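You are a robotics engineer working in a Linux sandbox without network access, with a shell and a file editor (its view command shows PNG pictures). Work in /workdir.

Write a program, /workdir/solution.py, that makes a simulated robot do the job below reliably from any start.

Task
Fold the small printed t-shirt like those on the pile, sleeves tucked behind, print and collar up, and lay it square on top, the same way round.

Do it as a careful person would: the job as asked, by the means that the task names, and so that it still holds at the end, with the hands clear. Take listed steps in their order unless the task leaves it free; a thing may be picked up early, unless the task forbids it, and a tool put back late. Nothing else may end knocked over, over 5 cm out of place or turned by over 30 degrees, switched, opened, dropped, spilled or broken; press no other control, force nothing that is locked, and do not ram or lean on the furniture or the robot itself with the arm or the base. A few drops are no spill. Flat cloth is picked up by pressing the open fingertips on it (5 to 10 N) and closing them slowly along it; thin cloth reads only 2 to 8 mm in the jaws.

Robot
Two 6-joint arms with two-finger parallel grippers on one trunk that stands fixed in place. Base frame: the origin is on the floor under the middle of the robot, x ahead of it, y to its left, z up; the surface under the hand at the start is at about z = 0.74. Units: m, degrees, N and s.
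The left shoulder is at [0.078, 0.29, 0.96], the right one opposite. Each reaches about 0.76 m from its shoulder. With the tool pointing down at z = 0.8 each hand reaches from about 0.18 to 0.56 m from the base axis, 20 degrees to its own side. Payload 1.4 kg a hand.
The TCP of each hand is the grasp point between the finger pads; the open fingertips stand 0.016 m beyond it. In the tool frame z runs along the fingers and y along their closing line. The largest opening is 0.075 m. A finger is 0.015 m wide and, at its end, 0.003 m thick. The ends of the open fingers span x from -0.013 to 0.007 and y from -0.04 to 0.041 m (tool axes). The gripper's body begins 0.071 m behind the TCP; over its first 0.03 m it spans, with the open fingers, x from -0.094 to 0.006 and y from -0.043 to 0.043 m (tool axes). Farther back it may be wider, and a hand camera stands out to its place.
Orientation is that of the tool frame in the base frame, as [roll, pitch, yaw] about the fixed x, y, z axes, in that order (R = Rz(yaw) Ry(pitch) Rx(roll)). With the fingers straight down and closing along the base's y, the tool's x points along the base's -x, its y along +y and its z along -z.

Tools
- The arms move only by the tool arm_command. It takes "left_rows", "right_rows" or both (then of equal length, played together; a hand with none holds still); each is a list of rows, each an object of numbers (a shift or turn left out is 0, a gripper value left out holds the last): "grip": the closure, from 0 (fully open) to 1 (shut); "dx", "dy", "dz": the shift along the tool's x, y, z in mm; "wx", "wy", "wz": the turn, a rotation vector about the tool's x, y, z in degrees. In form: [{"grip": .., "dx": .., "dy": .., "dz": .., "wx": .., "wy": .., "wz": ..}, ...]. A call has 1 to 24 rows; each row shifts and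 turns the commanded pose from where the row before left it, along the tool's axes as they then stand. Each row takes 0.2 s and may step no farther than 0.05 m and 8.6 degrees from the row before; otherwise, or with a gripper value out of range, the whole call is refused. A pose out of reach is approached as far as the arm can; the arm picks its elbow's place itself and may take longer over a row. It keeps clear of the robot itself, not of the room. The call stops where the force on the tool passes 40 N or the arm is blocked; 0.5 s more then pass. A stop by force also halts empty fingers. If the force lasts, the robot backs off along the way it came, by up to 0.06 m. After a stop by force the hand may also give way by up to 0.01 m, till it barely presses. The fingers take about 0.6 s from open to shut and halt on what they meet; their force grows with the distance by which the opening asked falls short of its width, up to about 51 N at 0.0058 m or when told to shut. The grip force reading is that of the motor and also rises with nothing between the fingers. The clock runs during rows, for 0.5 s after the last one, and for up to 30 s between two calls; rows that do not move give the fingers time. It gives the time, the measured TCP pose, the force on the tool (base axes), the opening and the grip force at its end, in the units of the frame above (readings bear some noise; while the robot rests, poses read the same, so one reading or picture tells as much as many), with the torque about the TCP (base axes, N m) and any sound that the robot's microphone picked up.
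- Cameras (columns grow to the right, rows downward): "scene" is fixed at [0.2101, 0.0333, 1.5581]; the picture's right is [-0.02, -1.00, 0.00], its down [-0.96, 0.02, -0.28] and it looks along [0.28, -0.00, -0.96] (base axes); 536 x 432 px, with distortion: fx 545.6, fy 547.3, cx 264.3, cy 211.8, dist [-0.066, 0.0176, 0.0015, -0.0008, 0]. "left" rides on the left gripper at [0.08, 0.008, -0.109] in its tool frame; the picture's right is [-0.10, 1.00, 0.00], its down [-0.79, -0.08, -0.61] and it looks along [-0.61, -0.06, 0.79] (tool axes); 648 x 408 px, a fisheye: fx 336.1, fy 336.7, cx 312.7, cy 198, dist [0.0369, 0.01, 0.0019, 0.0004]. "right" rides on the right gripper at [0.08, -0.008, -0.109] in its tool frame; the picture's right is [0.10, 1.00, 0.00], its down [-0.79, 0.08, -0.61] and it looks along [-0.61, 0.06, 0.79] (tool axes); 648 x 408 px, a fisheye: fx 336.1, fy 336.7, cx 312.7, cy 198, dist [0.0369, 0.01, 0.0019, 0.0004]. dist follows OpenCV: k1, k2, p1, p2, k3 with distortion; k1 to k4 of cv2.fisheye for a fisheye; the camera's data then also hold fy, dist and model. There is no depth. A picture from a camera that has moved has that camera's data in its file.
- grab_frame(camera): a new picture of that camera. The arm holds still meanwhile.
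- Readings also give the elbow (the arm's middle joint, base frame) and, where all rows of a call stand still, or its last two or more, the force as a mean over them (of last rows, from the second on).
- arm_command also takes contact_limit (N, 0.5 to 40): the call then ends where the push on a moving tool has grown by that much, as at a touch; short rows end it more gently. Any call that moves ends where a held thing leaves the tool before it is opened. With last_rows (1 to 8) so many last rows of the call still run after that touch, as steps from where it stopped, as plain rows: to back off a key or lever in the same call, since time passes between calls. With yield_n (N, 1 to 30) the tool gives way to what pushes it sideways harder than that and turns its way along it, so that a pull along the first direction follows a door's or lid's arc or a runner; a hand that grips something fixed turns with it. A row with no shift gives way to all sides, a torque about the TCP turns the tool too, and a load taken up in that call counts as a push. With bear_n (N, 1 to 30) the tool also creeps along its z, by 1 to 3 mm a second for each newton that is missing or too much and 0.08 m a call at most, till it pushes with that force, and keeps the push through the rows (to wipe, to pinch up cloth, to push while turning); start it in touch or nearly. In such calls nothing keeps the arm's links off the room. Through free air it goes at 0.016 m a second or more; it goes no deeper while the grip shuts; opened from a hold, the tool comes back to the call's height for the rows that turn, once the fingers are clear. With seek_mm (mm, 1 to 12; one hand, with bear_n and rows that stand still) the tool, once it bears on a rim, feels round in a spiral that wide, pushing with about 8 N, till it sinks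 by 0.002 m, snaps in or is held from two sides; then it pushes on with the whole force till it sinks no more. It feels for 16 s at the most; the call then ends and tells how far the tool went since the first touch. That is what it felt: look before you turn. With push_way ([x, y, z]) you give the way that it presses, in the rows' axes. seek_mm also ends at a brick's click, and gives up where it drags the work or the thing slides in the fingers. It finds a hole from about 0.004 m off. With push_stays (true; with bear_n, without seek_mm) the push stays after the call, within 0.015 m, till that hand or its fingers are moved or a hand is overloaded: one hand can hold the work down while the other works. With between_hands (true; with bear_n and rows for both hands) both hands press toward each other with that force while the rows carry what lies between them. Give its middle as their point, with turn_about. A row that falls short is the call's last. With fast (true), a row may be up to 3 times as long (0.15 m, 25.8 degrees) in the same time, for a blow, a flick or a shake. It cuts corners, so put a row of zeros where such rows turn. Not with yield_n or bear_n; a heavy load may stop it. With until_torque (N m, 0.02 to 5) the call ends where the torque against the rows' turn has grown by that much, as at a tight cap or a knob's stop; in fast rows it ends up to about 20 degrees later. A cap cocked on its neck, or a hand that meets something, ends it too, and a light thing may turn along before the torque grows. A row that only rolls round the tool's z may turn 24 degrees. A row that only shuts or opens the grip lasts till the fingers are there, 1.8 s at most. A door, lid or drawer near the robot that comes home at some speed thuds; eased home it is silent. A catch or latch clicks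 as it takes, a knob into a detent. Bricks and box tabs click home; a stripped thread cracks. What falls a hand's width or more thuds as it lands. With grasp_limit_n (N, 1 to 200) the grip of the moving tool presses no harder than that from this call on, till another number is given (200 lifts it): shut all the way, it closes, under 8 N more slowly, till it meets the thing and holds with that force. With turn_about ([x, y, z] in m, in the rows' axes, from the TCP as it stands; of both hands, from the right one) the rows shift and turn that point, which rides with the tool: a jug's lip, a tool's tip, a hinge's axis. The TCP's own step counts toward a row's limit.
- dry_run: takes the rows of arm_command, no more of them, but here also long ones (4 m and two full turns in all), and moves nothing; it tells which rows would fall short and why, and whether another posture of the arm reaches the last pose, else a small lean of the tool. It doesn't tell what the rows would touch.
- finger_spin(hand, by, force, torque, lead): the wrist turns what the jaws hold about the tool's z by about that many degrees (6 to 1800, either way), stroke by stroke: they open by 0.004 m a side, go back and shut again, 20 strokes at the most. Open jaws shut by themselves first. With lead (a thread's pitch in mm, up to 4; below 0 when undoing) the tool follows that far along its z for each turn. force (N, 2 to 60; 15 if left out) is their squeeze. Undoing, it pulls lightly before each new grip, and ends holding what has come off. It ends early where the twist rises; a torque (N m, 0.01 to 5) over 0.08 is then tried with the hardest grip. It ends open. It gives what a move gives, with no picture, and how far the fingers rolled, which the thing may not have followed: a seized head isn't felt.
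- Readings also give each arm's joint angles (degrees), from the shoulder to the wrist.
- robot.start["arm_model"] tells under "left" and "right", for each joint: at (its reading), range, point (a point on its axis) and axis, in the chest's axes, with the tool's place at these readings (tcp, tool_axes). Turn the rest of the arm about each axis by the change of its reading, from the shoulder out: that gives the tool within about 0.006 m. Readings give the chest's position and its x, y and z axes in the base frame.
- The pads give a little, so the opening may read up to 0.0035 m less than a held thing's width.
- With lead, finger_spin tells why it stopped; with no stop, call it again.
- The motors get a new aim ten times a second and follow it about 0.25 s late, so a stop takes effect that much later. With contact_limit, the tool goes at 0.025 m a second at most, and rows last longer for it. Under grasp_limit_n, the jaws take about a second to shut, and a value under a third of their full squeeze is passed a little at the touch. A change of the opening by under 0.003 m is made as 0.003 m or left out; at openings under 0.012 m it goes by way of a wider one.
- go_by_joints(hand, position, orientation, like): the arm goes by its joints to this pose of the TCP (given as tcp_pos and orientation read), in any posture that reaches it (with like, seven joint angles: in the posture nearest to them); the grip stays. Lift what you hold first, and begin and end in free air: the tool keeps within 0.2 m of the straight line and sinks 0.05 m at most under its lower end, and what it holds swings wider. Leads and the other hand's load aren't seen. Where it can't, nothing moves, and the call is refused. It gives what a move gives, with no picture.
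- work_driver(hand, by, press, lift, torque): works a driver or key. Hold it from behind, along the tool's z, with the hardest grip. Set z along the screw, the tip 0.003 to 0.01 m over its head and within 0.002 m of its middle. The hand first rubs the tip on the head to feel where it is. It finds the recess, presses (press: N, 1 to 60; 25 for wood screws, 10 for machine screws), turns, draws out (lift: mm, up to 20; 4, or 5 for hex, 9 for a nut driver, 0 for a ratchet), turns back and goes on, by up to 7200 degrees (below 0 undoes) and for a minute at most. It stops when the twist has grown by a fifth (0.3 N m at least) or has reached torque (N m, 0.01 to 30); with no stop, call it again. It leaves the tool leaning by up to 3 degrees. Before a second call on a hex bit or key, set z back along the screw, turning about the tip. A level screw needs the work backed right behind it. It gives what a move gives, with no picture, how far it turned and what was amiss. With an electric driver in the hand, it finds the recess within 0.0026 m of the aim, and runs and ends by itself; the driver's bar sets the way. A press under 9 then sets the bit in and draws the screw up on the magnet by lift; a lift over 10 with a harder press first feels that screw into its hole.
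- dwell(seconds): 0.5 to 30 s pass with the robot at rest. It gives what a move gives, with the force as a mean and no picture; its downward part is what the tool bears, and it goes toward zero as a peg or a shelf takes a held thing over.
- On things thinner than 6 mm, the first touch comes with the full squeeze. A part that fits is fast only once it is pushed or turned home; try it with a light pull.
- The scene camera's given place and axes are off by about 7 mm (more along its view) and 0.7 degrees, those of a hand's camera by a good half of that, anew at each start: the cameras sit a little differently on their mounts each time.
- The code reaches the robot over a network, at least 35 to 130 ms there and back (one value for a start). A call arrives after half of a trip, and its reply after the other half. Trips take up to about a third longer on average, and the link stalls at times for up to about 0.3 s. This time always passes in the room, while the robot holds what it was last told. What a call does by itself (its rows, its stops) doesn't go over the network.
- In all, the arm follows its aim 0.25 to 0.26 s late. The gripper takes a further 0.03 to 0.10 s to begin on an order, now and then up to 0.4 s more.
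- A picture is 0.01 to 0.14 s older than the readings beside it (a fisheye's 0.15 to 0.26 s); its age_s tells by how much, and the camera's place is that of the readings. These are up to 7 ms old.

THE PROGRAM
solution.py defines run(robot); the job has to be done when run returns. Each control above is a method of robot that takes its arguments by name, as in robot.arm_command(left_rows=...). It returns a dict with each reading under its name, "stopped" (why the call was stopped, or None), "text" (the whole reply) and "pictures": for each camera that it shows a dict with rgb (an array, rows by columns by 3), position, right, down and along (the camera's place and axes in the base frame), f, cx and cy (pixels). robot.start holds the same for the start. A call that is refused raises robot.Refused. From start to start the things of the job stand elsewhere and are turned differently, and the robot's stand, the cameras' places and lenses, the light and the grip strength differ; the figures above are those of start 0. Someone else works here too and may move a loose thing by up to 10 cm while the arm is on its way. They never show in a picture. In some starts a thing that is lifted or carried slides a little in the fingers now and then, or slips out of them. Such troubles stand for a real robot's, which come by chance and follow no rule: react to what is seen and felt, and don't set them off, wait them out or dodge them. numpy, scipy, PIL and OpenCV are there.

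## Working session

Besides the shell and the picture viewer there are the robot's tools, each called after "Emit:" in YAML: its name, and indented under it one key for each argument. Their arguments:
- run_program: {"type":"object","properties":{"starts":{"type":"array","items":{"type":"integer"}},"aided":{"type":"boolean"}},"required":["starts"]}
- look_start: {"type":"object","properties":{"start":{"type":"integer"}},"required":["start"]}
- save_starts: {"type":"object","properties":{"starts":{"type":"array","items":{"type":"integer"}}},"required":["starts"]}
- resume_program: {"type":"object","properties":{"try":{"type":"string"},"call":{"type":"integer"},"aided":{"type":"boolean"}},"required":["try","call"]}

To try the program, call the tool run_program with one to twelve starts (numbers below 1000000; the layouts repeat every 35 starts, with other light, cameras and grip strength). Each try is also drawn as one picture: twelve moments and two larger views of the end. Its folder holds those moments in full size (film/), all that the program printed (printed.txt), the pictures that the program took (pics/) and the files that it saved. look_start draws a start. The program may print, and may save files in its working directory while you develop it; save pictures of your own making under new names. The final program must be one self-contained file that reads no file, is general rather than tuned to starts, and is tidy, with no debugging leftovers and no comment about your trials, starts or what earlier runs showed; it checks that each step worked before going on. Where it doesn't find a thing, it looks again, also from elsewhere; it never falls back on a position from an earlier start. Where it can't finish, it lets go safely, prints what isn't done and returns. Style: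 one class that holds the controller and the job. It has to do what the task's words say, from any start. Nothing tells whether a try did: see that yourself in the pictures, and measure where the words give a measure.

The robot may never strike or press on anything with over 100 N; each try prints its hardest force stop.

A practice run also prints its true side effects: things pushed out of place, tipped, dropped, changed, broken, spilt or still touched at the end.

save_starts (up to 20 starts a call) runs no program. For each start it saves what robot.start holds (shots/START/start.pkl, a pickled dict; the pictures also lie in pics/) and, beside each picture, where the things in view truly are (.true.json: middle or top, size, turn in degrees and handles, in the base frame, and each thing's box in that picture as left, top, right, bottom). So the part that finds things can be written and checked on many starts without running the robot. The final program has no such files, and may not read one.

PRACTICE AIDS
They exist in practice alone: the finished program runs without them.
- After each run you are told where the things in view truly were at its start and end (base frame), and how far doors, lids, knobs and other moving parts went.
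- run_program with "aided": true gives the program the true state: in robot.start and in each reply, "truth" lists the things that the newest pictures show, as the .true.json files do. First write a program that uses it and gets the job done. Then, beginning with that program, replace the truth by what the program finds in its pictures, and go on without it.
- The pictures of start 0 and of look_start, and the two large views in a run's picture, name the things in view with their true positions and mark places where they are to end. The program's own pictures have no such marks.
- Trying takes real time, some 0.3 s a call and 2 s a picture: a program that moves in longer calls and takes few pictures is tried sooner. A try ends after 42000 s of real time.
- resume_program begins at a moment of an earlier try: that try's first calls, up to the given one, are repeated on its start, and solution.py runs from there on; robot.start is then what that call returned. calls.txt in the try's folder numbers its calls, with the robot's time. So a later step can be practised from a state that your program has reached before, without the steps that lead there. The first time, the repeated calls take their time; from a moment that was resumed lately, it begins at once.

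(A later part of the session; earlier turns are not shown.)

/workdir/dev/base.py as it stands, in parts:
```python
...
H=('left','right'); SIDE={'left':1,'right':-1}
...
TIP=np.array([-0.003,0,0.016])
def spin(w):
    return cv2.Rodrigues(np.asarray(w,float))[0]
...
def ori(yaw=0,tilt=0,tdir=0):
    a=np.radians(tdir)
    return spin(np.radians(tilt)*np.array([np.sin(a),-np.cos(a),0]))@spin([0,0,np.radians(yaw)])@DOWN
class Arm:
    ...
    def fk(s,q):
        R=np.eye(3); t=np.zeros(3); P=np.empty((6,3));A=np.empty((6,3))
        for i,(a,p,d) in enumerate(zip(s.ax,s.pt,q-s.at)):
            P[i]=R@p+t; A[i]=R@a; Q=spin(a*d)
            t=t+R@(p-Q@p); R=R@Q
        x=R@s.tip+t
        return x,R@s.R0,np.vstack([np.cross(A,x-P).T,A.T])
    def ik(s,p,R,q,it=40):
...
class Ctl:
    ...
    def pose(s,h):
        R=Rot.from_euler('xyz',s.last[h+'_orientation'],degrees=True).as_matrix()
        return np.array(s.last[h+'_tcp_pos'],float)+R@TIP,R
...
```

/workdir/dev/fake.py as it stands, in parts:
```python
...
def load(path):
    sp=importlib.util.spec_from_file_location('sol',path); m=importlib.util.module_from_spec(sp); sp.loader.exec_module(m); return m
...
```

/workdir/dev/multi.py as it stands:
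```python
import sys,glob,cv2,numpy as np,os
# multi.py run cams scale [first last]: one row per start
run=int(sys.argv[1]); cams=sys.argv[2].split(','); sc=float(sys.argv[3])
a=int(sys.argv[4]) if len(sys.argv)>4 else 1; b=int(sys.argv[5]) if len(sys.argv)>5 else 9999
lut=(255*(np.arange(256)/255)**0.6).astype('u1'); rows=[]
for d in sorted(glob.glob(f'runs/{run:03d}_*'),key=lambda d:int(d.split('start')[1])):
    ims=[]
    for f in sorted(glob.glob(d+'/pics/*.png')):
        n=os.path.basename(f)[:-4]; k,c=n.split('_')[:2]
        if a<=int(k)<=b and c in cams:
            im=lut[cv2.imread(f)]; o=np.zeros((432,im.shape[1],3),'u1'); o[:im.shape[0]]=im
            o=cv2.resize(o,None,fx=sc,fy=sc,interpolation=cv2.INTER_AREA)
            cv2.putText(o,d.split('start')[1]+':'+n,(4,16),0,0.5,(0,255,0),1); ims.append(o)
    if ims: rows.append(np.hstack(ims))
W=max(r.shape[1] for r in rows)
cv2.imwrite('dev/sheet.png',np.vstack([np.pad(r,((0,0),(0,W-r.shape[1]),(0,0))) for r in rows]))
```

```bash
cd /workdir; python3 dev/multi.py 9 scene,left 0.7; for s in 6 41 76 111 146 181 216 251; do echo == $s; cut -c1-200 runs/009_start$s/log.txt | grep -v TRUTH | grep -v '^ *! *$' | head -20; done
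```

```text
== 6
A
press   t=4.6 r=53 | 0.663 0.103 0.747 e(3 1 5) Fz9 o48.1 g0 | 0.662 -0.098 0.749 e(3 0 7) Fz12 o47.8 g0
close   t=6.7 r=139 | 0.663 0.097 0.747 e(3 -5 5) Fz11 o3.2 g59 | 0.660 -0.089 0.748 e(1 9 6) Fz9 o2.6 g60
lift    t=10.7 r=287 | 0.562 0.082 1.201 e(2 2 1) Fz-1 o3.2 g60 | 0.561 -0.079 1.202 e(1 1 2) Fz-0 o2.6 g59
lay     t=15.8 r=420 | 0.333 0.083 0.846 e(73 3 81) Fz0 o3.2 g59 | 0.331 -0.083 0.842 e(71 -3 77) Fz-0 o2.6 g59
      ! left hand OOR: row 20 (row 20: the arm would meet the other arm; short by 0.004 m and 1.0 degrees)
grip    t=17.3 r=445 | 0.333 0.082 0.846 e(73 2 81) Fz1 o44.7 g0 | 0.330 -0.082 0.842 e(70 -2 77) Fz1 o44.7 g0
aside   t=18.2 r=454 | 0.321 0.087 0.848 e(21 -313 -152) Fz-1 o44.7 g0 | 0.329 -0.082 0.842 e(29 318 -158) Fz0 o44.7 g0
      ! right hand OOR: row 1 (row 1: the arm would meet the other arm; short by 0.024 m and 0.0 degrees)
== 41
B
press   t=4.5 r=52 | 0.663 0.106 0.747 e(2 4 5) Fz8 o48.0 g0 | 0.663 -0.097 0.749 e(4 1 7) Fz11 o47.9 g0
close   t=6.8 r=137 | 0.662 0.099 0.747 e(2 -3 5) Fz11 o3.2 g54 | 0.661 -0.089 0.748 e(3 9 6) Fz9 o2.5 g59
lift    t=11.0 r=292 | 0.563 0.080 1.199 e(3 0 -1) Fz-2 o3.2 g54 | 0.560 -0.079 1.198 e(0 1 -2) Fz-2 o2.5 g60
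lay     t=16.6 r=430 | 0.303 0.082 0.811 e(43 2 46) Fz-1 o3.2 g54 | 0.293 -0.081 0.805 e(33 -1 40) Fz0 o2.5 g60
      ! left hand OOR: row 22 (row 22: the arm would meet the other arm; short by 0.012 m and 2.0 degrees)
grip    t=17.9 r=454 | 0.301 0.087 0.810 e(41 7 45) Fz1 o44.9 g0 | 0.292 -0.085 0.805 e(32 -5 40) Fz0 o44.5 g0
aside   t=18.8 r=467 | 0.294 0.093 0.818 e(-6 -307 -182) Fz-1 o44.9 g0 | 0.287 -0.089 0.806 e(-13 311 -194) Fz-2 o44.5 g0
      ! right hand OOR: row 1 (row 1: the arm would meet the other arm; short by 0.013 m and 1.0 degrees)
== 76
C
press   t=3.0 r=44 | 0.266 0.139 0.742 e(0 -1 0) Fz8 o48.0 g0 | 0.263 -0.129 0.743 e(0 1 1) Fz8 o47.8 g0
close   t=5.2 r=134 | 0.267 0.132 0.742 e(2 -8 0) Fz11 o3.0 g60 | 0.265 -0.122 0.742 e(2 9 0) Fz9 o3.0 g59
lift    t=8.6 r=257 | 0.255 0.118 1.208 e(-5 3 -2) Fz-1 o3.0 g60 | 0.257 -0.118 1.212 e(-3 -3 2) Fz-2 o3.0 g59
lay     t=13.8 r=402 | 0.658 0.114 0.773 e(-2 -1 3) Fz0 o3.0 g60 | 0.660 -0.112 0.774 e(0 3 4) Fz-1 o3.0 g60
grip    t=15.7 r=439 | 0.657 0.114 0.773 e(-3 -1 3) Fz-0 o45.3 g0 | 0.659 -0.111 0.775 e(-1 4 5) Fz0 o44.6 g0
aside   t=19.7 r=447 | 0.296 0.399 1.002 e(-4 -1 2) Fz2 o45.3 g0 | 0.298 -0.396 1.002 e(-2 4 2) Fz1 o44.6 g0
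== 111
D
press   t=3.0 r=39 | 0.266 0.101 0.743 e(1 2 1) Fz8 o47.8 g0 | 0.264 -0.089 0.743 e(0 2 1) Fz7 o48.1 g0
      ! right hand OOR: row 12 (row 12: the arm would meet the robot's body; short by 0.004 m and 0.0 degrees)
close   t=5.5 r=141 | 0.268 0.095 0.742 e(3 -4 0) Fz11 o3.1 g59 | 0.266 -0.083 0.743 e(2 8 1) Fz10 o3.1 g60
lift    t=7.1 r=206 | 0.273 0.087 0.827 e(13 12 -383) Fz-1 o3.1 g60 | 0.276 -0.078 0.838 e(16 -3 -372) Fz-0 o2.9 g59
      ! left hand OOR: row 4 (row 4: the arm would meet the other arm; short by 0.01 m and 0.0 degrees)
lay     t=8.4 r=266 | 0.272 0.088 0.828 e(-388 13 58) Fz-1 o3.1 g59 | 0.256 -0.069 0.839 e(-404 6 69) Fz-1 o2.9 g60
      ! left hand OOR: row 1 (row 1: the arm would meet the other arm; short by 0.033 m and 6.0 degrees)
grip    t=9.6 r=302 | 0.272 0.089 0.828 e(-388 14 58) Fz-1 o44.7 g0 | 0.252 -0.071 0.838 e(-408 4 68) Fz0 o45.2 g0
aside   t=11.8 r=307 | 0.283 0.161 0.993 e(-17 -239 -7) Fz-1 o44.7 g0 | 0.266 -0.145 0.985 e(-34 255 -15) Fz-1 o45.2 g0
      ! right hand OOR: row 7 (row 7: joint 4 at its end (1 is at the shoulder); short by 0.014 m and 1.0 degrees)
== 146
E
press   t=2.5 r=5 | 0.626 0.096 0.818 e(-34 -1 76) Fz-0 o48.0 g0 | 0.278 0.065 0.820 e(13 -35 78) Fz0 o48.0 g0
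      ! right hand OOR: row 9 (row 9: the arm would meet the other arm; short by 0.008 m and 0.0 degrees)
close   t=4.8 r=9 | 0.634 0.094 0.825 e(-26 -3 83) Fz1 o0.0 g0 | 0.280 0.067 0.821 e(15 -33 79) Fz0 o0.0 g0
lift    t=5.8 r=12 | 0.639 0.092 0.830 e(59 -105 -290) Fz0 o0.0 g0 | 0.280 0.067 0.823 e(-300 264 -297) Fz0 o0.0 g0
      ! right hand OOR: row 1 (row 1: the arm would meet the other arm; short by 0.022 m and 0.0 degrees)
lift    t=6.8 r=14 | 0.654 0.096 0.850 e(74 -101 -270) Fz-1 o0.0 g0 | 0.275 0.031 0.767 e(-305 228 -353) Fz-0 o0.0 g0
lay     t=7.7 r=25 | 0.676 0.102 0.856 e(416 -95 91) Fz-1 o0.0 g0 | 0.276 0.044 0.745 e(16 241 -20) Fz9 o0.0 g0
      ! left hand OOR: row 1 (row 1: the arm is stretched; short by 0.006 m and 1.0 degrees)
grip    t=8.8 r=69 | 0.667 0.108 0.845 e(407 -89 80) Fz0 o45.0 g0 | 0.275 0.044 0.746 e(15 241 -19) Fz5 o45.0 g0
aside   t=10.9 r=103 | 0.610 0.113 0.979 e(310 -287 -21) Fz0 o45.0 g0 | 0.237 0.017 0.873 e(-63 417 -127) Fz-1 o45.1 g0
      ! left hand OOR: row 6 (row 6: the arm can't take that pose from this posture; short by 0.009 m and 2.0 degrees)
== 181
F
press   t=2.6 r=6 | 0.576 0.105 0.820 e(-84 8 78) Fz-0 o48.1 g0 | 0.291 0.038 0.825 e(26 -62 83) Fz-0 o48.1 g0
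      ! left hand OOR: row 10 (row 10: the arm would meet the other arm; short by 0.022 m and 1.0 degrees) | right hand OOR: row 10 (row 10: the arm would meet the other arm; short by 0.02 m and 2.0 d
close   t=4.8 r=10 | 0.576 0.103 0.825 e(1 -2 5) Fz0 o0.0 g0 | 0.292 0.036 0.826 e(1 -1 1) Fz0 o0.0 g10
lift    t=6.3 r=13 | 0.639 0.062 0.854 e(-20 95 -86) Fz-0 o0.0 g0 | 0.268 0.043 0.829 e(4 74 -111) Fz-1 o0.0 g10
      ! left hand OOR: row 4 (row 4: the arm would meet the other arm; short by 0.023 m and 5.0 degrees) | right hand OOR: row 4 (row 4: the arm would meet the other arm; short by 0.012 m and 0.0 degr
lay     t=9.4 r=67 | 0.634 0.151 0.746 e(-26 34 -14) Fz11 o0.0 g0 | 0.310 0.206 0.754 e(45 86 -6) Fz13 o0.0 g10
      ! right hand OOR: row 11 (row 11: the arm can't take that pose from this posture; short by 0.017 m and 1.0 degrees)
grip    t=10.6 r=118 | 0.641 0.150 0.748 e(-19 33 -12) Fz10 o44.7 g0 | 0.307 0.220 0.751 e(42 100 -9) Fz13 o45.0 g0
      ! the left forearm leant on something, up to 6 N
aside   t=12.1 r=173 | 0.626 0.168 0.750 e(326 -232 -250) Fz1 o45.0 g0 | 0.298 0.202 0.754 e(-2 602 -246) Fz5 o45.2 g0
      ! right hand OOR: row 2 (row 2: the arm would meet the other arm; short by 0.006 m and 0.0 degrees)
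== 216
G
press   t=3.6 r=44 | 0.478 0.145 0.741 e(5 1 -1) Fz9 o47.9 g0 | 0.475 -0.137 0.741 e(4 -1 -1) Fz8 o47.9 g0
close   t=5.8 r=144 | 0.478 0.135 0.740 e(5 -9 -2) Fz10 o3.4 g60 | 0.475 -0.132 0.740 e(4 5 -2) Fz10 o3.1 g59
lift    t=8.4 r=252 | 0.327 0.120 1.001 e(-3 0 1) Fz-0 o3.4 g60 | 0.328 -0.121 1.000 e(-2 -1 0) Fz-1 o3.1 g59
lay     t=11.9 r=373 | 0.512 0.117 0.766 e(2 -3 1) Fz1 o3.4 g59 | 0.511 -0.116 0.766 e(1 4 1) Fz0 o3.1 g60
grip    t=13.2 r=398 | 0.514 0.117 0.766 e(4 -3 1) Fz1 o44.5 g0 | 0.514 -0.115 0.768 e(4 5 3) Fz0 o44.5 g0
aside   t=16.4 r=424 | 0.293 0.398 0.999 e(-7 -2 -1) Fz-1 o44.5 g0 | 0.293 -0.397 0.998 e(-7 3 -2) Fz-0 o44.5 g0
== 251
H
press   t=4.5 r=53 | 0.637 0.169 0.747 e(1 1 5) Fz9 o48.0 g0 | 0.634 -0.162 0.749 e(0 1 7) Fz9 o48.0 g0
close   t=7.1 r=163 | 0.636 0.164 0.746 e(1 -3 4) Fz9 o2.7 g59 | 0.633 -0.154 0.748 e(-1 9 6) Fz10 o2.3 g60
lift    t=10.8 r=301 | 0.560 0.143 1.200 e(0 -2 0) Fz-0 o2.7 g60 | 0.560 -0.143 1.198 e(0 2 -2) Fz-1 o2.3 g60
lay     t=16.7 r=444 | 0.261 0.142 0.764 e(1 -3 -1) Fz-0 o2.3 g60 | 0.261 -0.144 0.763 e(1 1 -2) Fz0 o2.3 g59
grip    t=18.2 r=470 | 0.261 0.142 0.764 e(1 -3 -1) Fz1 o45.2 g0 | 0.261 -0.143 0.763 e(1 2 -2) Fz1 o45.2 g0
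aside   t=20.9 r=492 | 0.301 0.399 1.000 e(1 -1 0) Fz-0 o45.2 g0 | 0.301 -0.398 0.998 e(1 2 -2) Fz-2 o45.2 g0
```

View /workdir/dev/sheet.png

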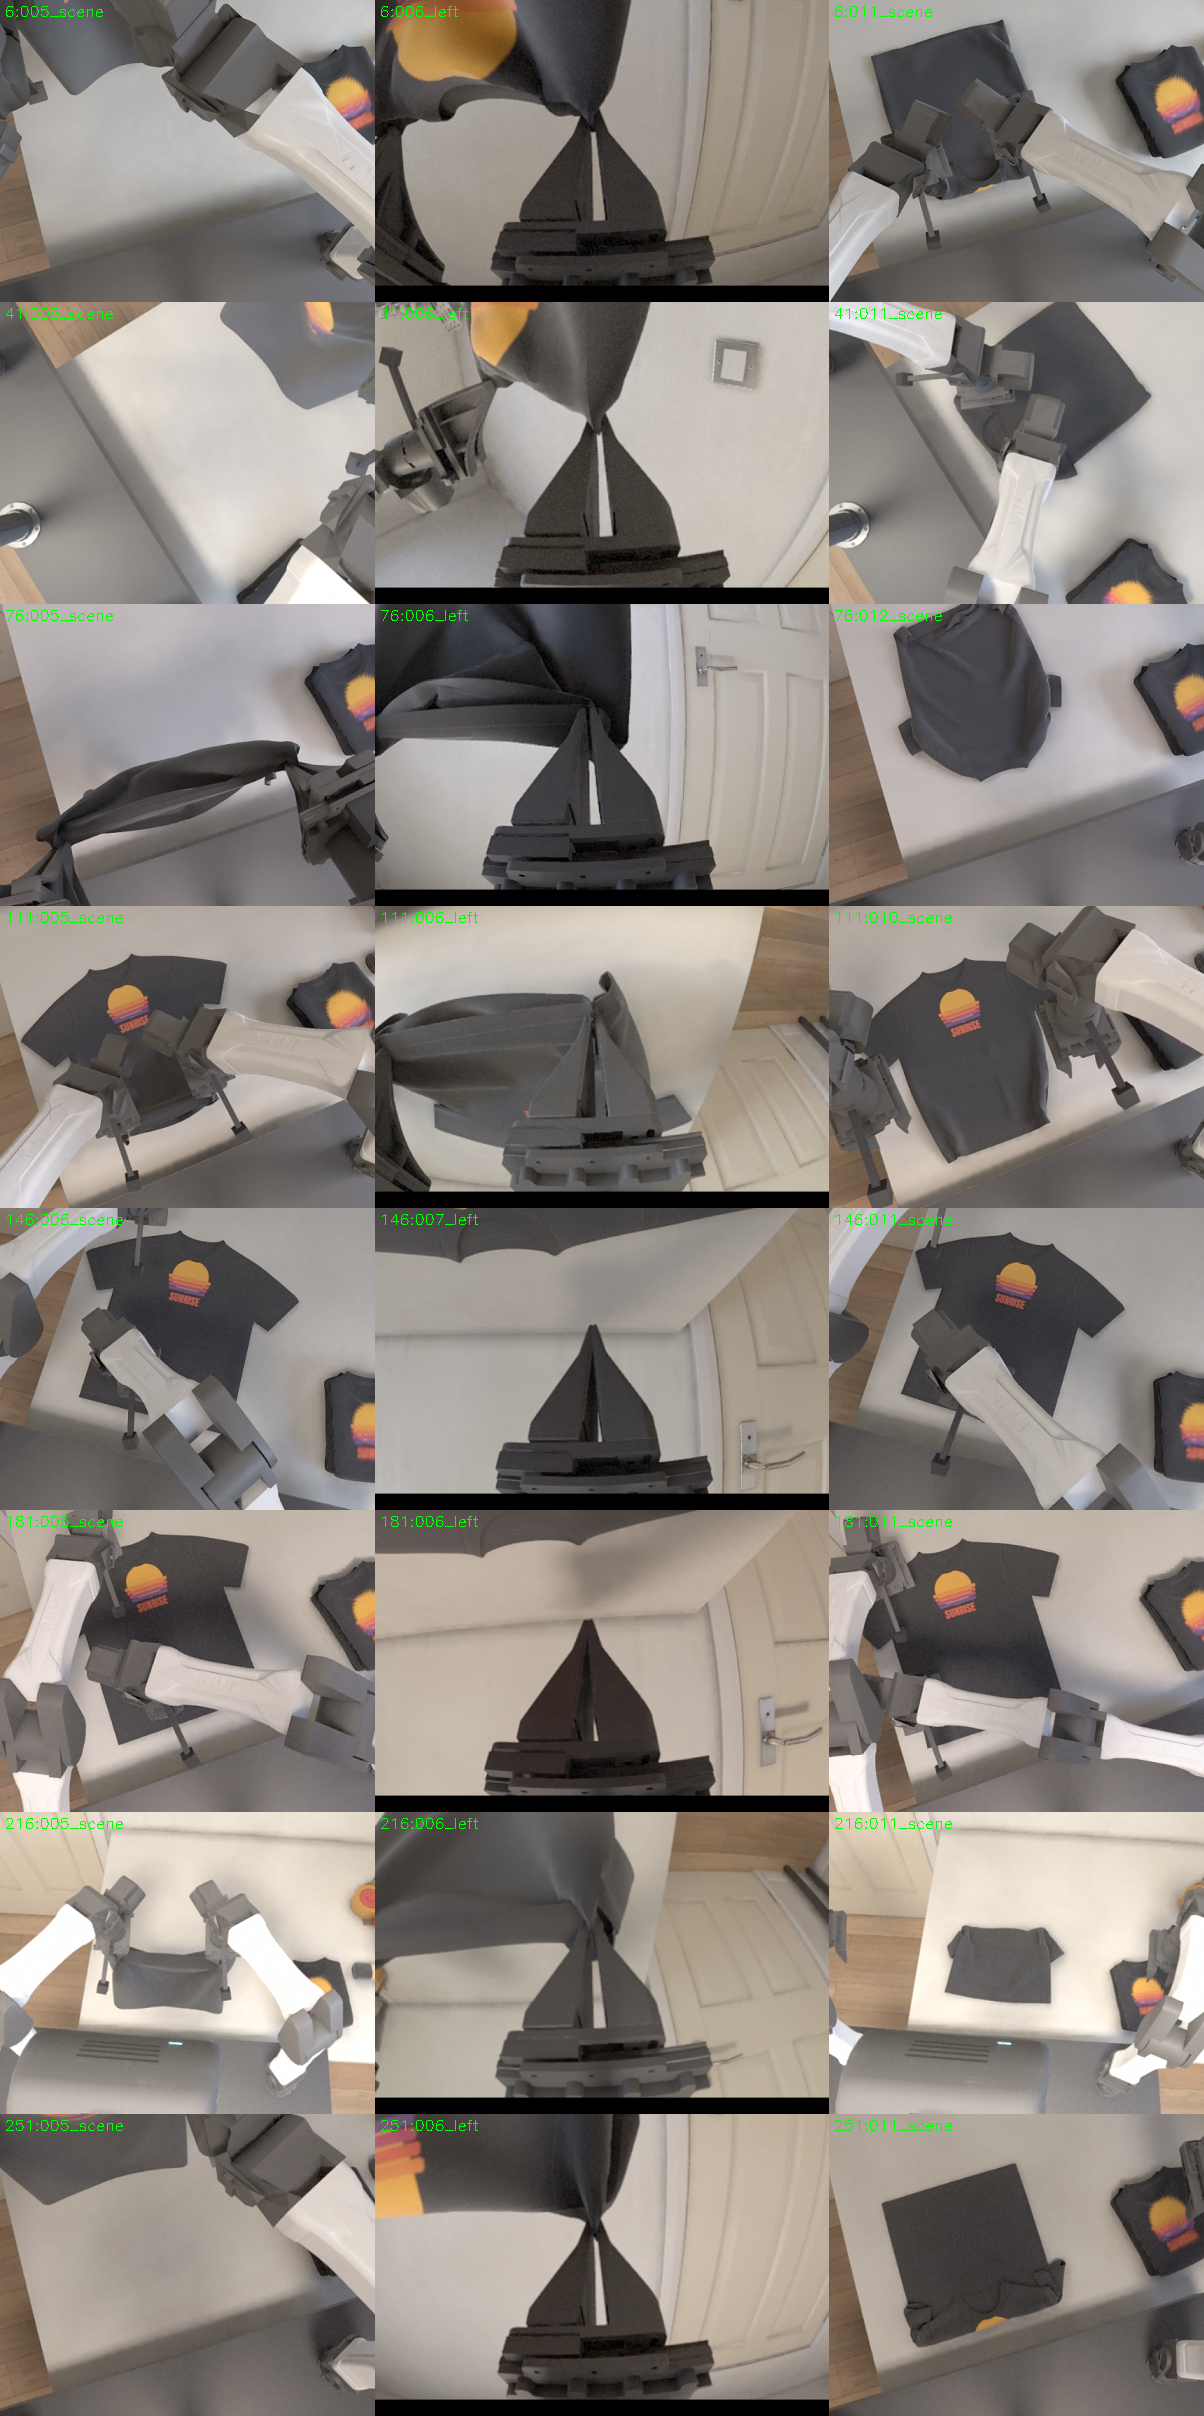

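```bash
cd /workdir; ls runs/009_start251 runs/009_start251/film; cat dev/multi.py; cat dev/geo.py; cat dev/fake.py
```

```text
runs/009_start251:
calls.txt
film
film.png
log.txt
pics
printed.txt
rec.jsonl
solution.py

runs/009_start251/film:
00_0s.png
01_0s.png
02_7s.png
03_7s.png
04_11s.png
05_11s.png
06_17s.png
07_17s.png
08_21s.png
09_21s.png
10_21s.png
11_21s.png
import sys,glob,cv2,numpy as np,os
# multi.py run cams scale [first last]: one row per start
run=int(sys.argv[1]); cams=sys.argv[2].split(','); sc=float(sys.argv[3])
a=int(sys.argv[4]) if len(sys.argv)>4 else 1; b=int(sys.argv[5]) if len(sys.argv)>5 else 9999
lut=(255*(np.arange(256)/255)**0.6).astype('u1'); rows=[]
for d in sorted(glob.glob(f'runs/{run:03d}_*'),key=lambda d:int(d.split('start')[1])):
    ims=[]
    for f in sorted(glob.glob(d+'/pics/*.png')):
        n=os.path.basename(f)[:-4]; k,c=n.split('_')[:2]
        if a<=int(k)<=b and c in cams:
            im=lut[cv2.imread(f)]; o=np.zeros((432,im.shape[1],3),'u1'); o[:im.shape[0]]=im
            o=cv2.resize(o,None,fx=sc,fy=sc,interpolation=cv2.INTER_AREA)
            cv2.putText(o,d.split('start')[1]+':'+n,(4,16),0,0.5,(0,255,0),1); ims.append(o)
    if ims: rows.append(np.hstack(ims))
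W=max(r.shape[1] for r in rows)
cv2.imwrite('dev/sheet.png',np.vstack([np.pad(r,((0,0),(0,W-r.shape[1]),(0,0))) for r in rows]))
import numpy as np, cv2
def project(p, P):
    P=np.asarray(P,float)
    d=P-np.asarray(p['position'])
    x=d@np.asarray(p['right']); y=d@np.asarray(p['down']); z=d@np.asarray(p['along'])
    k=np.asarray(p['dist'],float)
    if p['model']=='fisheye':
        r=np.hypot(x,y); th=np.arctan2(r,z); t2=th*th
        td=th*(1+t2*(k[0]+t2*(k[1]+t2*(k[2]+t2*k[3]))))
        s=td/np.maximum(r,1e-9); u=x*s; v=y*s; ok=th<1.35
    else:
        zz=np.maximum(z,1e-6); a=x/zz; b=y/zz; r2=a*a+b*b
        g=1+r2*(k[0]+r2*(k[1]+r2*k[4]))
        u=a*g+2*k[2]*a*b+k[3]*(r2+2*a*a); v=b*g+k[2]*(r2+2*b*b)+2*k[3]*a*b; ok=(z>0)&(r2<1.0)
    return np.stack([p['f']*u+p['cx'],p['fy']*v+p['cy']],-1),ok
def top(p,z=0.742,x0=0.0,x1=0.85,y0=-0.7,y1=0.5,res=0.002):
    xs=np.arange(x1,x0,-res); ys=np.arange(y1,y0,-res)
    X,Y=np.meshgrid(xs,ys,indexing='ij')
    uv,ok=project(p,np.stack([X,Y,np.full_like(X,z)],-1))
    uv[~ok]=-10
    return cv2.remap(p['rgb'],uv[...,0].astype('f'),uv[...,1].astype('f'),cv2.INTER_LINEAR)
# kinematic stand-in for the robot: checks row limits and shows planning errors
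import sys,pickle,json,os,numpy as np,importlib.util,time
from scipy.spatial.transform import Rotation as Rot
def load(path):
    sp=importlib.util.spec_from_file_location('sol',path); m=importlib.util.module_from_spec(sp); sp.loader.exec_module(m); return m
class Fake:
    class Refused(Exception): pass
    def __init__(s,i):
        s.start=pickle.load(open(f'/workdir/shots/{i%35}/start.pkl','rb')); T={}
        for c in ('scene','left','right'):
            for t in json.load(open(f'/workdir/shots/{i%35}/pics/000_{c}.true.json'))['things']: T[(t['name'],tuple(t['centre']))]=t
        s.start['truth']=list(T.values()); s.now=dict(s.start); s.now['text']=''
        s.P={h:(np.array(s.now[h+'_tcp_pos']),Rot.from_euler('xyz',s.now[h+'_orientation'],degrees=True).as_matrix()) for h in('left','right')}
    def arm_command(s,left_rows=None,right_rows=None,**k):
        n=0
        for h,rows in(('left',left_rows),('right',right_rows)):
            if not rows: continue
            assert len(rows)<=24; n=len(rows); p,R=s.P[h]
            for r in rows:
                d=np.array([r.get(a,0) for a in('dx','dy','dz')])/1000; w=np.array([r.get(a,0) for a in('wx','wy','wz')])
                assert np.linalg.norm(d)<=0.05 and np.linalg.norm(w)<=8.6,(d,w)
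                p=p+R@d; R=R@Rot.from_rotvec(np.radians(w)).as_matrix()
                if 'grip' in r: s.now[h+'_opening']=max(0.003,0.075*(1-r['grip']))
            s.P[h]=(p,R); s.now[h+'_tcp_pos']=p.tolist(); s.now[h+'_orientation']=Rot.from_matrix(R).as_euler('xyz',degrees=True).tolist()
        s.now['time']=round(s.now['time']+0.2*n+0.5,1); return dict(s.now)
    def grab_frame(s,camera): return dict(pictures={camera:s.start['pictures'][camera]})
if __name__=='__main__':
    m=load('/workdir/solution.py')
    for i in map(int,sys.argv[1:]):
        d=f'/tmp/fake/start{i}'; os.system(f'rm -rf {d}; mkdir -p {d}'); os.chdir(d); t=time.time(); f=Fake(i); m.run(f)
        print(i,'cpu %.1f'%(time.time()-t),'sim',f.now['time'],[l.strip() for l in open('log.txt') if 'short' in l][:4])
```

View /workdir/runs/009_start251/film.png

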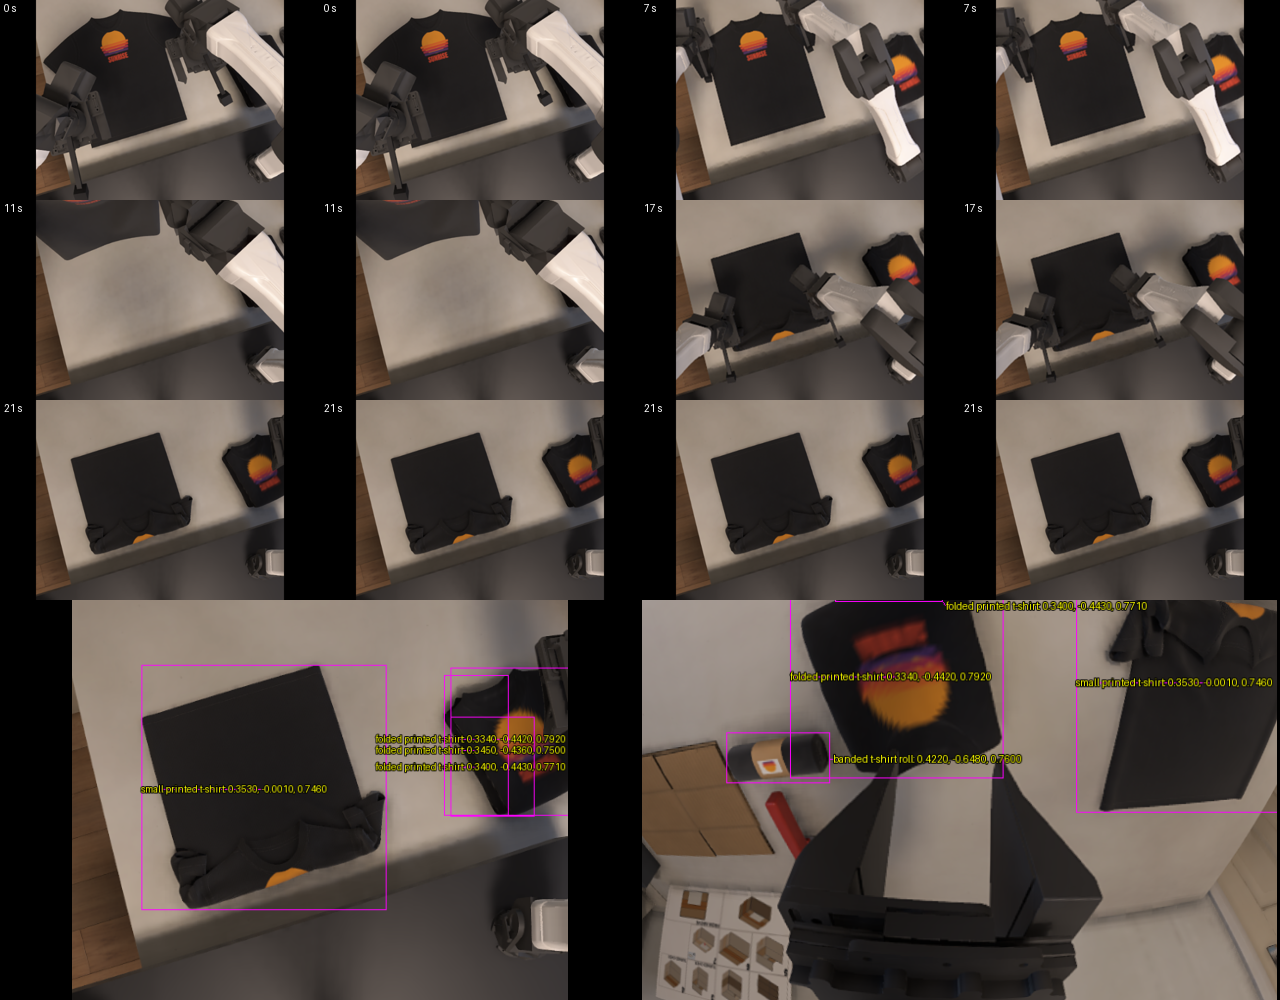

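```bash
cd /workdir; cat > dev/p6.py <<'EOF'
def run(robot):
    c=Ctl(robot); seed=int(os.getcwd().split('start')[-1]); rng=np.random.default_rng(seed); U=rng.uniform
    def rows(h,qs):
        p,R=c.pose(h); p=p-R@TIP; out=[]
        for q in qs:
            x,Q,_=c.arm[h].fk(q); x=x-Q@TIP
            out.append(dict(zip(('dx','dy','dz','wx','wy','wz'),map(float,np.r_[R.T@(x-p)*1000,np.degrees(Rot.from_matrix(R.T@Q).as_rotvec())])))); p,R=x,Q
        return out
    def solve(h,p,R,q=None):
        q=c.arm[h].ik(p,R,c.q[h] if q is None else q,80); x,Q,_=c.arm[h].fk(q)
        return q if np.linalg.norm(x-p)<0.003 else None
    def rori(h,p,lo=-30):
        hd=np.degrees(np.arctan2(p[1]-0.3*SIDE[h],p[0]-0.06))
        t=U(lo,70) if rng.random()<0.7 else 0
        td=hd+U(-50,50)
        return ori(td+(U(-100,100) if rng.random()<0.6 else 0),t,td)
    f=open('probe.jsonl','w'); n=0
    while n<260:
        if seed%2==0:
            m=np.array([U(0.25,0.6),U(-0.4,0.25),U(0.75,1.1) if rng.random()<0.5 else 0.76]); a=np.radians(U(-20,200)); d=U(0.03,0.2)*np.array([np.cos(a),np.sin(a),U(-0.1,0.1)])
            B={h:solve(h,m+sg*d,rori(h,m+sg*d)) for h,sg in SIDE.items()}
            if any(q is None for q in B.values()): continue
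            A={h:q-np.radians([22,0,0,0,0,0]) for h,q in B.items()}; B={h:q+np.radians([12,0,0,0,0,0]) for h,q in B.items()}
            path={}
            for h in H:
                mid=A[h].copy(); mid[0]=min(A[h][0],c.q[h][0],0.2); s0=c.q[h].copy(); s0[0]=mid[0]
                path[h]=[s0,(s0+mid)/2,mid,A[h]]+[A[h]+(B[h]-A[h])*i/20 for i in range(1,21)]
        else:
            h=H[rng.random()<0.7]; p=np.array([U(0.08,0.2),U(-0.55,0.3) if h=='right' else U(-0.3,0.4),U(0.745,0.86) if rng.random()<0.75 else U(0.86,1.15)]); R=rori(h,p+[0.1,0,0],-50)
            q=solve(h,p+[0.2,0,0],R)
            if q is None: continue
            qs=[(c.q[h]+q)/2,q]
            for i in range(1,23):
                q=solve(h,p+[0.2*(1-i/22),0,0],R,q)
                if q is None: break
                qs.append(q)
            if len(qs)<10: continue
            o=H[h=='left']; qo=c.q[o].copy(); qo[0]=-0.6
            path={h:[c.q[h]]+qs[:23],o:[qo]*(len(qs[:23])+1)}
        try: r=robot.dry_run(**{h+'_rows':rows(h,path[h]) for h in H})['text']
        except robot.Refused as e: r='REFUSED '+str(e)
        print(json.dumps(dict(q={h:np.round(path[h],4).tolist() for h in H},text=r)),file=f,flush=True); n+=1
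    json.dump(robot.start['arm_model'],open('model.json','w'))
EOF
cat dev/base.py dev/p6.py > solution.py; python3 -c "import ast;ast.parse(open('solution.py').read())"
```

```text
(no output)
```

Emit:
run_program:
  starts: [0,1,2,3,6,7]
  aided: true

```text
start 0: the program ran to its end; ended at 24 s after 260 calls; force stops 0; side effects: none; picture: runs/010_start0/film.png
truly, at the start (base frame, m): small printed t-shirt middle [0.454, 0.096, 0.742], its own corners (two of the hem, then the upper outer ends) [[0.226, 0.268, 0.742], [0.219, -0.065, 0.742], [0.563, -0.159, 0.743], [0.574, 0.346, 0.743]], the middle of its top edge [0.657, 0.092, 0.742], 100% lying open; folded printed t-shirt middle [0.435, -0.326, 0.792], turned -99.0 degrees; folded printed t-shirt middle [0.438, -0.339, 0.771], turned -98.0 degrees; folded printed t-shirt middle [0.444, -0.335, 0.75], turned -101.0 degrees
truly, at the end (base frame, m): small printed t-shirt middle [0.454, 0.096, 0.742], its own corners (two of the hem, then the upper outer ends) [[0.226, 0.268, 0.742], [0.219, -0.065, 0.742], [0.563, -0.159, 0.743], [0.574, 0.346, 0.743]], the middle of its top edge [0.657, 0.092, 0.742], 100% lying open; folded printed t-shirt middle [0.435, -0.326, 0.792], turned -99.0 degrees; folded printed t-shirt middle [0.438, -0.339, 0.771], turned -98.0 degrees; folded printed t-shirt middle [0.444, -0.335, 0.75], turned -101.0 degrees

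start 1: the program ran to its end; ended at 39 s after 260 calls; force stops 0; side effects: none; picture: runs/010_start1/film.png
truly, at the start (base frame, m): small printed t-shirt middle [0.448, 0.034, 0.742], its own corners (two of the hem, then the upper outer ends) [[0.245, 0.235, 0.742], [0.193, -0.094, 0.742], [0.522, -0.233, 0.743], [0.6, 0.265, 0.743]], the middle of its top edge [0.648, 0.002, 0.742], 100% lying open; folded printed t-shirt middle [0.318, -0.342, 0.792], turned -89.0 degrees; folded printed t-shirt middle [0.324, -0.348, 0.771], turned -88.0 degrees; folded printed t-shirt middle [0.327, -0.344, 0.75], turned -91.0 degrees
truly, at the end (base frame, m): small printed t-shirt middle [0.448, 0.034, 0.742], its own corners (two of the hem, then the upper outer ends) [[0.245, 0.235, 0.742], [0.193, -0.094, 0.742], [0.522, -0.233, 0.743], [0.6, 0.265, 0.743]], the middle of its top edge [0.648, 0.002, 0.742], 100% lying open; folded printed t-shirt middle [0.318, -0.342, 0.792], turned -89.0 degrees; folded printed t-shirt middle [0.324, -0.348, 0.771], turned -88.0 degrees; folded printed t-shirt middle [0.327, -0.344, 0.75], turned -91.0 degrees

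start 2: the program ran to its end; ended at 21 s after 260 calls; force stops 0; side effects: none; picture: runs/010_start2/film.png
truly, at the start (base frame, m): small printed t-shirt middle [0.513, 0.005, 0.742], its own corners (two of the hem, then the upper outer ends) [[0.289, 0.182, 0.742], [0.274, -0.151, 0.742], [0.616, -0.252, 0.743], [0.639, 0.252, 0.743]], the middle of its top edge [0.716, -0.004, 0.742], 100% lying open; folded printed t-shirt middle [0.346, -0.385, 0.792], turned -87.0 degrees; folded printed t-shirt middle [0.353, -0.388, 0.771], turned -86.0 degrees; folded printed t-shirt middle [0.358, -0.384, 0.75], turned -89.0 degrees
truly, at the end (base frame, m): small printed t-shirt middle [0.513, 0.005, 0.742], its own corners (two of the hem, then the upper outer ends) [[0.289, 0.182, 0.742], [0.274, -0.151, 0.742], [0.616, -0.252, 0.743], [0.639, 0.252, 0.743]], the middle of its top edge [0.716, -0.004, 0.742], 100% lying open; folded printed t-shirt middle [0.346, -0.385, 0.792], turned -87.0 degrees; folded printed t-shirt middle [0.353, -0.388, 0.771], turned -86.0 degrees; folded printed t-shirt middle [0.358, -0.384, 0.75], turned -89.0 degrees

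start 3: the program ran to its end; ended at 39 s after 260 calls; force stops 0; side effects: none; picture: runs/010_start3/film.png
truly, at the start (base frame, m): small printed t-shirt middle [0.493, 0.084, 0.742], its own corners (two of the hem, then the upper outer ends) [[0.253, 0.238, 0.742], [0.271, -0.094, 0.742], [0.621, -0.161, 0.743], [0.594, 0.342, 0.743]], the middle of its top edge [0.696, 0.095, 0.742], 100% lying open; folded printed t-shirt middle [0.376, -0.299, 0.792], turned -92.0 degrees; folded printed t-shirt middle [0.379, -0.307, 0.771], turned -91.0 degrees; folded printed t-shirt middle [0.385, -0.303, 0.75], turned -94.0 degrees
truly, at the end (base frame, m): small printed t-shirt middle [0.493, 0.084, 0.742], its own corners (two of the hem, then the upper outer ends) [[0.253, 0.238, 0.742], [0.271, -0.094, 0.742], [0.621, -0.161, 0.743], [0.594, 0.342, 0.743]], the middle of its top edge [0.696, 0.095, 0.742], 100% lying open; folded printed t-shirt middle [0.376, -0.299, 0.792], turned -92.0 degrees; folded printed t-shirt middle [0.379, -0.307, 0.771], turned -91.0 degrees; folded printed t-shirt middle [0.385, -0.303, 0.75], turned -94.0 degrees

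start 6: the program ran to its end; ended at 44 s after 260 calls; force stops 0; side effects: none; picture: runs/010_start6/film.png
truly, at the start (base frame, m): small printed t-shirt middle [0.481, 0.003, 0.742], its own corners (two of the hem, then the upper outer ends) [[0.251, 0.171, 0.742], [0.248, -0.162, 0.742], [0.594, -0.25, 0.743], [0.598, 0.254, 0.743]], the middle of its top edge [0.684, 0.002, 0.742], 100% lying open; folded printed t-shirt middle [0.334, -0.442, 0.792], turned -81.0 degrees; folded printed t-shirt middle [0.34, -0.443, 0.771], turned -80.0 degrees; folded printed t-shirt middle [0.345, -0.436, 0.75], turned -83.0 degrees
truly, at the end (base frame, m): small printed t-shirt middle [0.481, 0.003, 0.742], its own corners (two of the hem, then the upper outer ends) [[0.251, 0.171, 0.742], [0.248, -0.162, 0.742], [0.594, -0.25, 0.743], [0.598, 0.254, 0.743]], the middle of its top edge [0.684, 0.002, 0.742], 100% lying open; folded printed t-shirt middle [0.334, -0.442, 0.792], turned -81.0 degrees; folded printed t-shirt middle [0.34, -0.443, 0.771], turned -80.0 degrees; folded printed t-shirt middle [0.345, -0.436, 0.75], turned -83.0 degrees

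start 7: the program ran to its end; ended at 50 s after 260 calls; force stops 0; side effects: none; picture: runs/010_start7/film.png
truly, at the start (base frame, m): small printed t-shirt middle [0.469, 0.03, 0.742], its own corners (two of the hem, then the upper outer ends) [[0.229, 0.185, 0.742], [0.246, -0.148, 0.742], [0.596, -0.216, 0.743], [0.571, 0.288, 0.743]], the middle of its top edge [0.672, 0.041, 0.742], 100% lying open; folded printed t-shirt middle [0.302, -0.384, 0.792], turned -78.0 degrees; folded printed t-shirt middle [0.309, -0.385, 0.771], turned -77.0 degrees; folded printed t-shirt middle [0.313, -0.378, 0.75], turned -79.0 degrees
truly, at the end (base frame, m): small printed t-shirt middle [0.469, 0.03, 0.742], its own corners (two of the hem, then the upper outer ends) [[0.229, 0.185, 0.742], [0.246, -0.148, 0.742], [0.596, -0.216, 0.743], [0.571, 0.288, 0.743]], the middle of its top edge [0.672, 0.041, 0.742], 100% lying open; folded printed t-shirt middle [0.302, -0.384, 0.792], turned -78.0 degrees; folded printed t-shirt middle [0.309, -0.385, 0.771], turned -77.0 degrees; folded printed t-shirt middle [0.313, -0.378, 0.75], turned -79.0 degrees
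```

```bash
cd /workdir; python3 - <<'EOF'
import json,re,collections
for s in (0,1):
    L=[json.loads(l) for l in open(f'runs/010_start{s}/probe.jsonl')]
    for l in L[:3]: print(l['text'][:500]); print('--')
C=collections.Counter()
for s in (0,1,2,3,6,7):
    for l in open(f'runs/010_start{s}/probe.jsonl'):
        t=json.loads(l)['text']; m=sorted((int(a),b) for a,b in re.findall(r'row (\d+): ([^;]*);',t))
        C[(s%2,m[0][1] if m else t[:40], (m[0][0]>5) if m else None)]+=1
for k,v in C.most_common(): print(v,k)
EOF
```

```text
left hand would fall short: row 17, 18 (row 17: the arm would meet the other arm; short by 0.015 m and 2.0 degrees; no clear posture reaches the last pose from here)
right hand would fall short: row 17, 18 (row 17: the arm would meet the other arm; short by 0.008 m and 1.0 degrees; another posture of the arm reaches the last pose)
--
left hand would fall short: row 24 (row 24: the arm would meet the other arm; short by 0.007 m and 2.0 degrees; another posture of the arm reaches the last pose)
--
left hand would fall short: row 17 (row 17: the arm would meet the other arm; short by 0.009 m and 1.0 degrees; no clear posture reaches the last pose from here; it does with the tool turned by [-15.0, -1.0, -1.0] degrees about the base axes)
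right hand would fall short: row 17 (row 17: the arm would meet the other arm; short by 0.008 m and 1.0 degrees; another posture of the arm reaches the last pose)
--
every row is in reach
--
every row is in reach
--
every row is in reach
--
501 (1, "the arm would meet the robot's body", True)
329 (0, 'the arm would meet the other arm', True)
252 (0, 'every row is in reach', None)
228 (1, 'every row is in reach', None)
111 (0, "the arm would meet the robot's body", True)
58 (0, "the arm would meet the robot's body", False)
38 (1, "the arm would meet the robot's body", False)
15 (0, 'the arm is stretched', True)
10 (1, 'the arm would meet the other arm', True)
6 (0, 'the arm is stretched', False)
4 (0, "the arm can't take that pose from this posture", True)
3 (0, "the arm can't take that pose from this posture", False)
2 (1, "the arm can't take that pose from this posture", False)
1 (1, 'joint 4 at its end (1 is at the shoulder)', True)
1 (0, 'joint 4 at its end (1 is at the shoulder)', False)
1 (0, 'the arm would meet the other arm', False)
```

```bash
cd /workdir; cat > dev/coll.py <<'EOF'
import json,re,sys,numpy as np,pickle
exec(open('/workdir/dev/base.py').read())
def frames(arm,q,sg):
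    R=np.eye(3); t=np.zeros(3); P=[];A=[]
    for a,p,d in zip(arm.ax,arm.pt,q-arm.at):
        P.append(R@p+t); A.append(R@a); Q=spin(a*d); t=t+R@(p-Q@p); R=R@Q
    T=R@arm.R0; tcp=R@arm.tip+t-T@TIP; F=[]
    def fr(o,x,y):
        x=x/np.linalg.norm(x); y=y-x*(x@y); y/=np.linalg.norm(y); F.append(np.c_[x,y*sg,np.cross(x,y),o])
    fr(P[1],P[2]-P[1],A[1]); fr(P[2],P[3]-P[2],A[1]); fr(P[3],A[4]*np.sign(A[4]@(P[4]-P[3])),A[1]); fr(P[5],T[:,2],np.cross(T[:,2],A[4])*np.sign(A[4]@(P[4]-P[3])))
    F.append(np.c_[T[:,0],T[:,1]*sg,T[:,2],tcp])
    return np.array(F)
LINK=[0,0,0,1,1,1,1,1,2,2,2,2,3,3,4,4,4,4,4,4,4,4,4,4]
S0=np.array([[.1,0,0,.04],[.18,0,0,.04],[.263,0,0,.05],[.05,0,0,.04],[.1,0,0,.04],[.15,0,0,.04],[.2,0,0,.04],[.25,0,0,.04],
 [0.0,0,-0.04,.04],[0.04,0,-0.07,.04],[0.07,0.015,-0.07,.03],[0.07,-0.015,-0.07,.03],[-0.035,0,0,.04],[0,0,0,.04],
 [0,.038,0.005,.012],[0,-.038,0.005,.012],[-.02,.035,-.05,.02],[-.02,-.035,-.05,.02],[-.07,.02,-.09,.025],[-.07,-.02,-.09,.025],[-.02,.02,-.095,.03],[-.02,-.02,-.095,.03],[.08,.008,-.109,.02],[.04,0,-.115,.015]])
B0=np.array([[.15,.35,.87,.92],[.1,.2,.92,1.3],[.12,.35,.3,.87]])
def centres(F,S): return np.einsum('nkij,kj->nki',F[:,LINK],np.c_[S[:,:3],np.ones(len(S))])
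def gap(Fl,Fr,S):
    a=centres(Fl,S); b=centres(Fr,S)
    return (np.linalg.norm(a[:,:,None]-b[:,None],axis=3)-S[:,3][:,None]-S[:,3]).min((1,2))
def body(F,S,B):
    c=centres(F,S)[:,5:]; o=[]
    for x,y,z0,z1 in B:
        d=np.stack([c[...,0]-x,np.abs(c[...,1])-y,np.maximum(z0-c[...,2],c[...,2]-z1)],-1)
        o.append((np.linalg.norm(np.maximum(d,0),axis=-1)+np.minimum(d.max(-1),0)-S[5:,3]).min(1))
    return np.min(o,0)
if __name__=='__main__':
    from scipy.optimize import least_squares
    D={'arm':[], 'body':[]}
    for s in (0,1,2,3,6,7):
        m=json.load(open(f'runs/010_start{s}/model.json')); arm={h:Arm(m[h]) for h in H}
        for l in open(f'runs/010_start{s}/probe.jsonl'):
            l=json.loads(l); t=l['text']; mm=sorted((int(a),b) for a,b in re.findall(r'row (\d+): ([^;]*);',t))
            F=lambda k:[frames(arm[h],np.array(l['q'][h][k-1]),SIDE[h]) for h in H]
            n=len(l['q']['left'])
            if not mm:
                for kk in D: D[kk].append((F(n),1))
            elif mm[0][0]>5:
                k=mm[0][0]; kk='arm' if 'other' in mm[0][1] else 'body' if 'body' in mm[0][1] else None
                if kk:
                    D[kk].append((F(k),-1))
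                    for k2 in D: D[k2].append((F(k-1),1))
    X={k:(np.array([d[0][0] for d in v]),np.array([d[0][1] for d in v]),np.array([d[1] for d in v])) for k,v in D.items()}
    def un(x): return x[:S0.size].reshape(S0.shape),x[S0.size:].reshape(B0.shape)
    x0=np.r_[S0.ravel(),B0.ravel()]
    def parts(x):
        S,B=un(x); Fl,Fr,y=X['arm']; a=gap(Fl,Fr,S)*y; Fl,Fr,y=X['body']; b=np.minimum(body(Fl,S,B),body(Fr,S,B))*y
        return a,b
    def res(x):
        a,b=parts(x); return np.r_[np.minimum(a-0.002,0),np.minimum(b-0.002,0),(x-x0)*np.r_[np.full(S0.size,0.25),np.full(B0.size,0.02)]]
    r=least_squares(res,x0,loss='soft_l1',f_scale=0.005,max_nfev=25,diff_step=None,x_scale=0.01)
    a,b=parts(r.x); S,B=un(r.x); np.set_printoptions(precision=3,suppress=True,linewidth=150)
    for n,v in(('arm',a),('body',b)): print(n,len(v),[(t,int((v<-t).sum())) for t in(0,.005,.01,.02,.04)])
    print(np.c_[LINK,S]); print(B); pickle.dump((S,B),open('dev/coll.pkl','wb'))
EOF
time python3 dev/coll.py
```

```text
arm 1770 [(0, 173), (0.005, 41), (0.01, 21), (0.02, 6), (0.04, 0)]
body 2043 [(0, 423), (0.005, 81), (0.01, 31), (0.02, 8), (0.04, 4)]
[[ 0.     0.078  0.013  0.028  0.079]
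 [ 0.     0.216 -0.024 -0.018  0.024]
 [ 0.     0.285 -0.061  0.003  0.019]
 [ 1.     0.021 -0.016 -0.018  0.022]
 [ 1.     0.067 -0.044  0.035  0.024]
 [ 1.     0.141 -0.019  0.001  0.008]
 [ 1.     0.207 -0.032 -0.019  0.009]
 [ 1.     0.287  0.001  0.035  0.01 ]
 [ 2.     0.006 -0.043 -0.022  0.01 ]
 [ 2.     0.023 -0.008 -0.095  0.009]
 [ 2.     0.079  0.007 -0.089  0.023]
 [ 2.     0.073 -0.006 -0.067  0.027]
 [ 3.    -0.034  0.023  0.008  0.009]
 [ 3.    -0.002  0.018  0.017  0.007]
 [ 4.    -0.008  0.048  0.02   0.01 ]
 [ 4.     0.007 -0.008 -0.038  0.009]
 [ 4.     0.001  0.061 -0.058  0.009]
 [ 4.     0.005 -0.06  -0.052  0.008]
 [ 4.    -0.091  0.046 -0.085  0.008]
 [ 4.    -0.087 -0.059 -0.064  0.01 ]
 [ 4.     0.007  0.022 -0.097  0.007]
 [ 4.     0.005 -0.041 -0.085  0.008]
 [ 4.     0.099 -0.003 -0.112  0.005]
 [ 4.     0.074  0.003 -0.133  0.006]]
[[ 0.236  0.47   0.911  0.9  ]
 [-0.029  0.158  0.978  1.17 ]
 [ 0.158  0.408  0.3    0.859]]
real	2m44.528s
user	2m23.410s
sys	0m23.467s
```

```bash
cd /workdir; cat > dev/coll2.py <<'EOF'
exec(open('/workdir/dev/coll.py').read().split("if __name__")[0])
D=[]
for s in (0,1,2,3,6,7):
    m=json.load(open(f'runs/010_start{s}/model.json')); arm={h:Arm(m[h]) for h in H}
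    for l in open(f'runs/010_start{s}/probe.jsonl'):
        l=json.loads(l); t=l['text']; mm=sorted((int(a),b) for a,b in re.findall(r'row (\d+): ([^;]*);',t))
        n=len(l['q']['left']); k=mm[0][0]-1 if mm else n
        if k<5: continue
        for j in range(4,k+1,1):
            for h in H: D.append(frames(arm[h],np.array(l['q'][h][j-1]),SIDE[h]))
D=np.array(D); print(D.shape)
pts={'tip':(4,[[0,.04,.016],[0,-.04,.016]]),'cam':(4,[[.09,0,-.115]]),'body':(4,[[-.094,.043,-.08],[-.094,-.043,-.08],[.006,.043,-.08],[.006,-.043,-.08]]),'wrist':(3,[[-0.035,0,0]]),'j4':(2,[[0,0,0]])}
ims=[]
for n,(k,P) in pts.items():
    W=np.einsum('nij,kj->nki',D[:,k],np.c_[P,np.ones(len(P))]).reshape(-1,3)
    im=np.full((560,320,3),255,'u1')
    for x in np.arange(0,0.4,0.05): cv2.line(im,(int(x*800),0),(int(x*800),559),(200,200,200))
    for z in np.arange(0.7,1.4,0.05): cv2.line(im,(0,int((1.4-z)*800)),(319,int((1.4-z)*800)),(200,200,200)); cv2.putText(im,'%.2f'%z,(0,int((1.4-z)*800)),0,0.35,(0,0,0))
    for x,y,z in W:
        col=(255,0,0) if abs(y)<0.2 else (0,160,0) if abs(y)<0.42 else (0,0,255)
        cv2.circle(im,(int(x*800),int((1.4-z)*800)),1,col,-1)
    cv2.putText(im,n,(40,14),0,0.5,(0,0,0)); ims.append(im)
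cv2.imwrite('dev/sheet.png',np.hstack(ims))
EOF
python3 dev/coll2.py
```

```text
(45288, 5, 3, 4)
```

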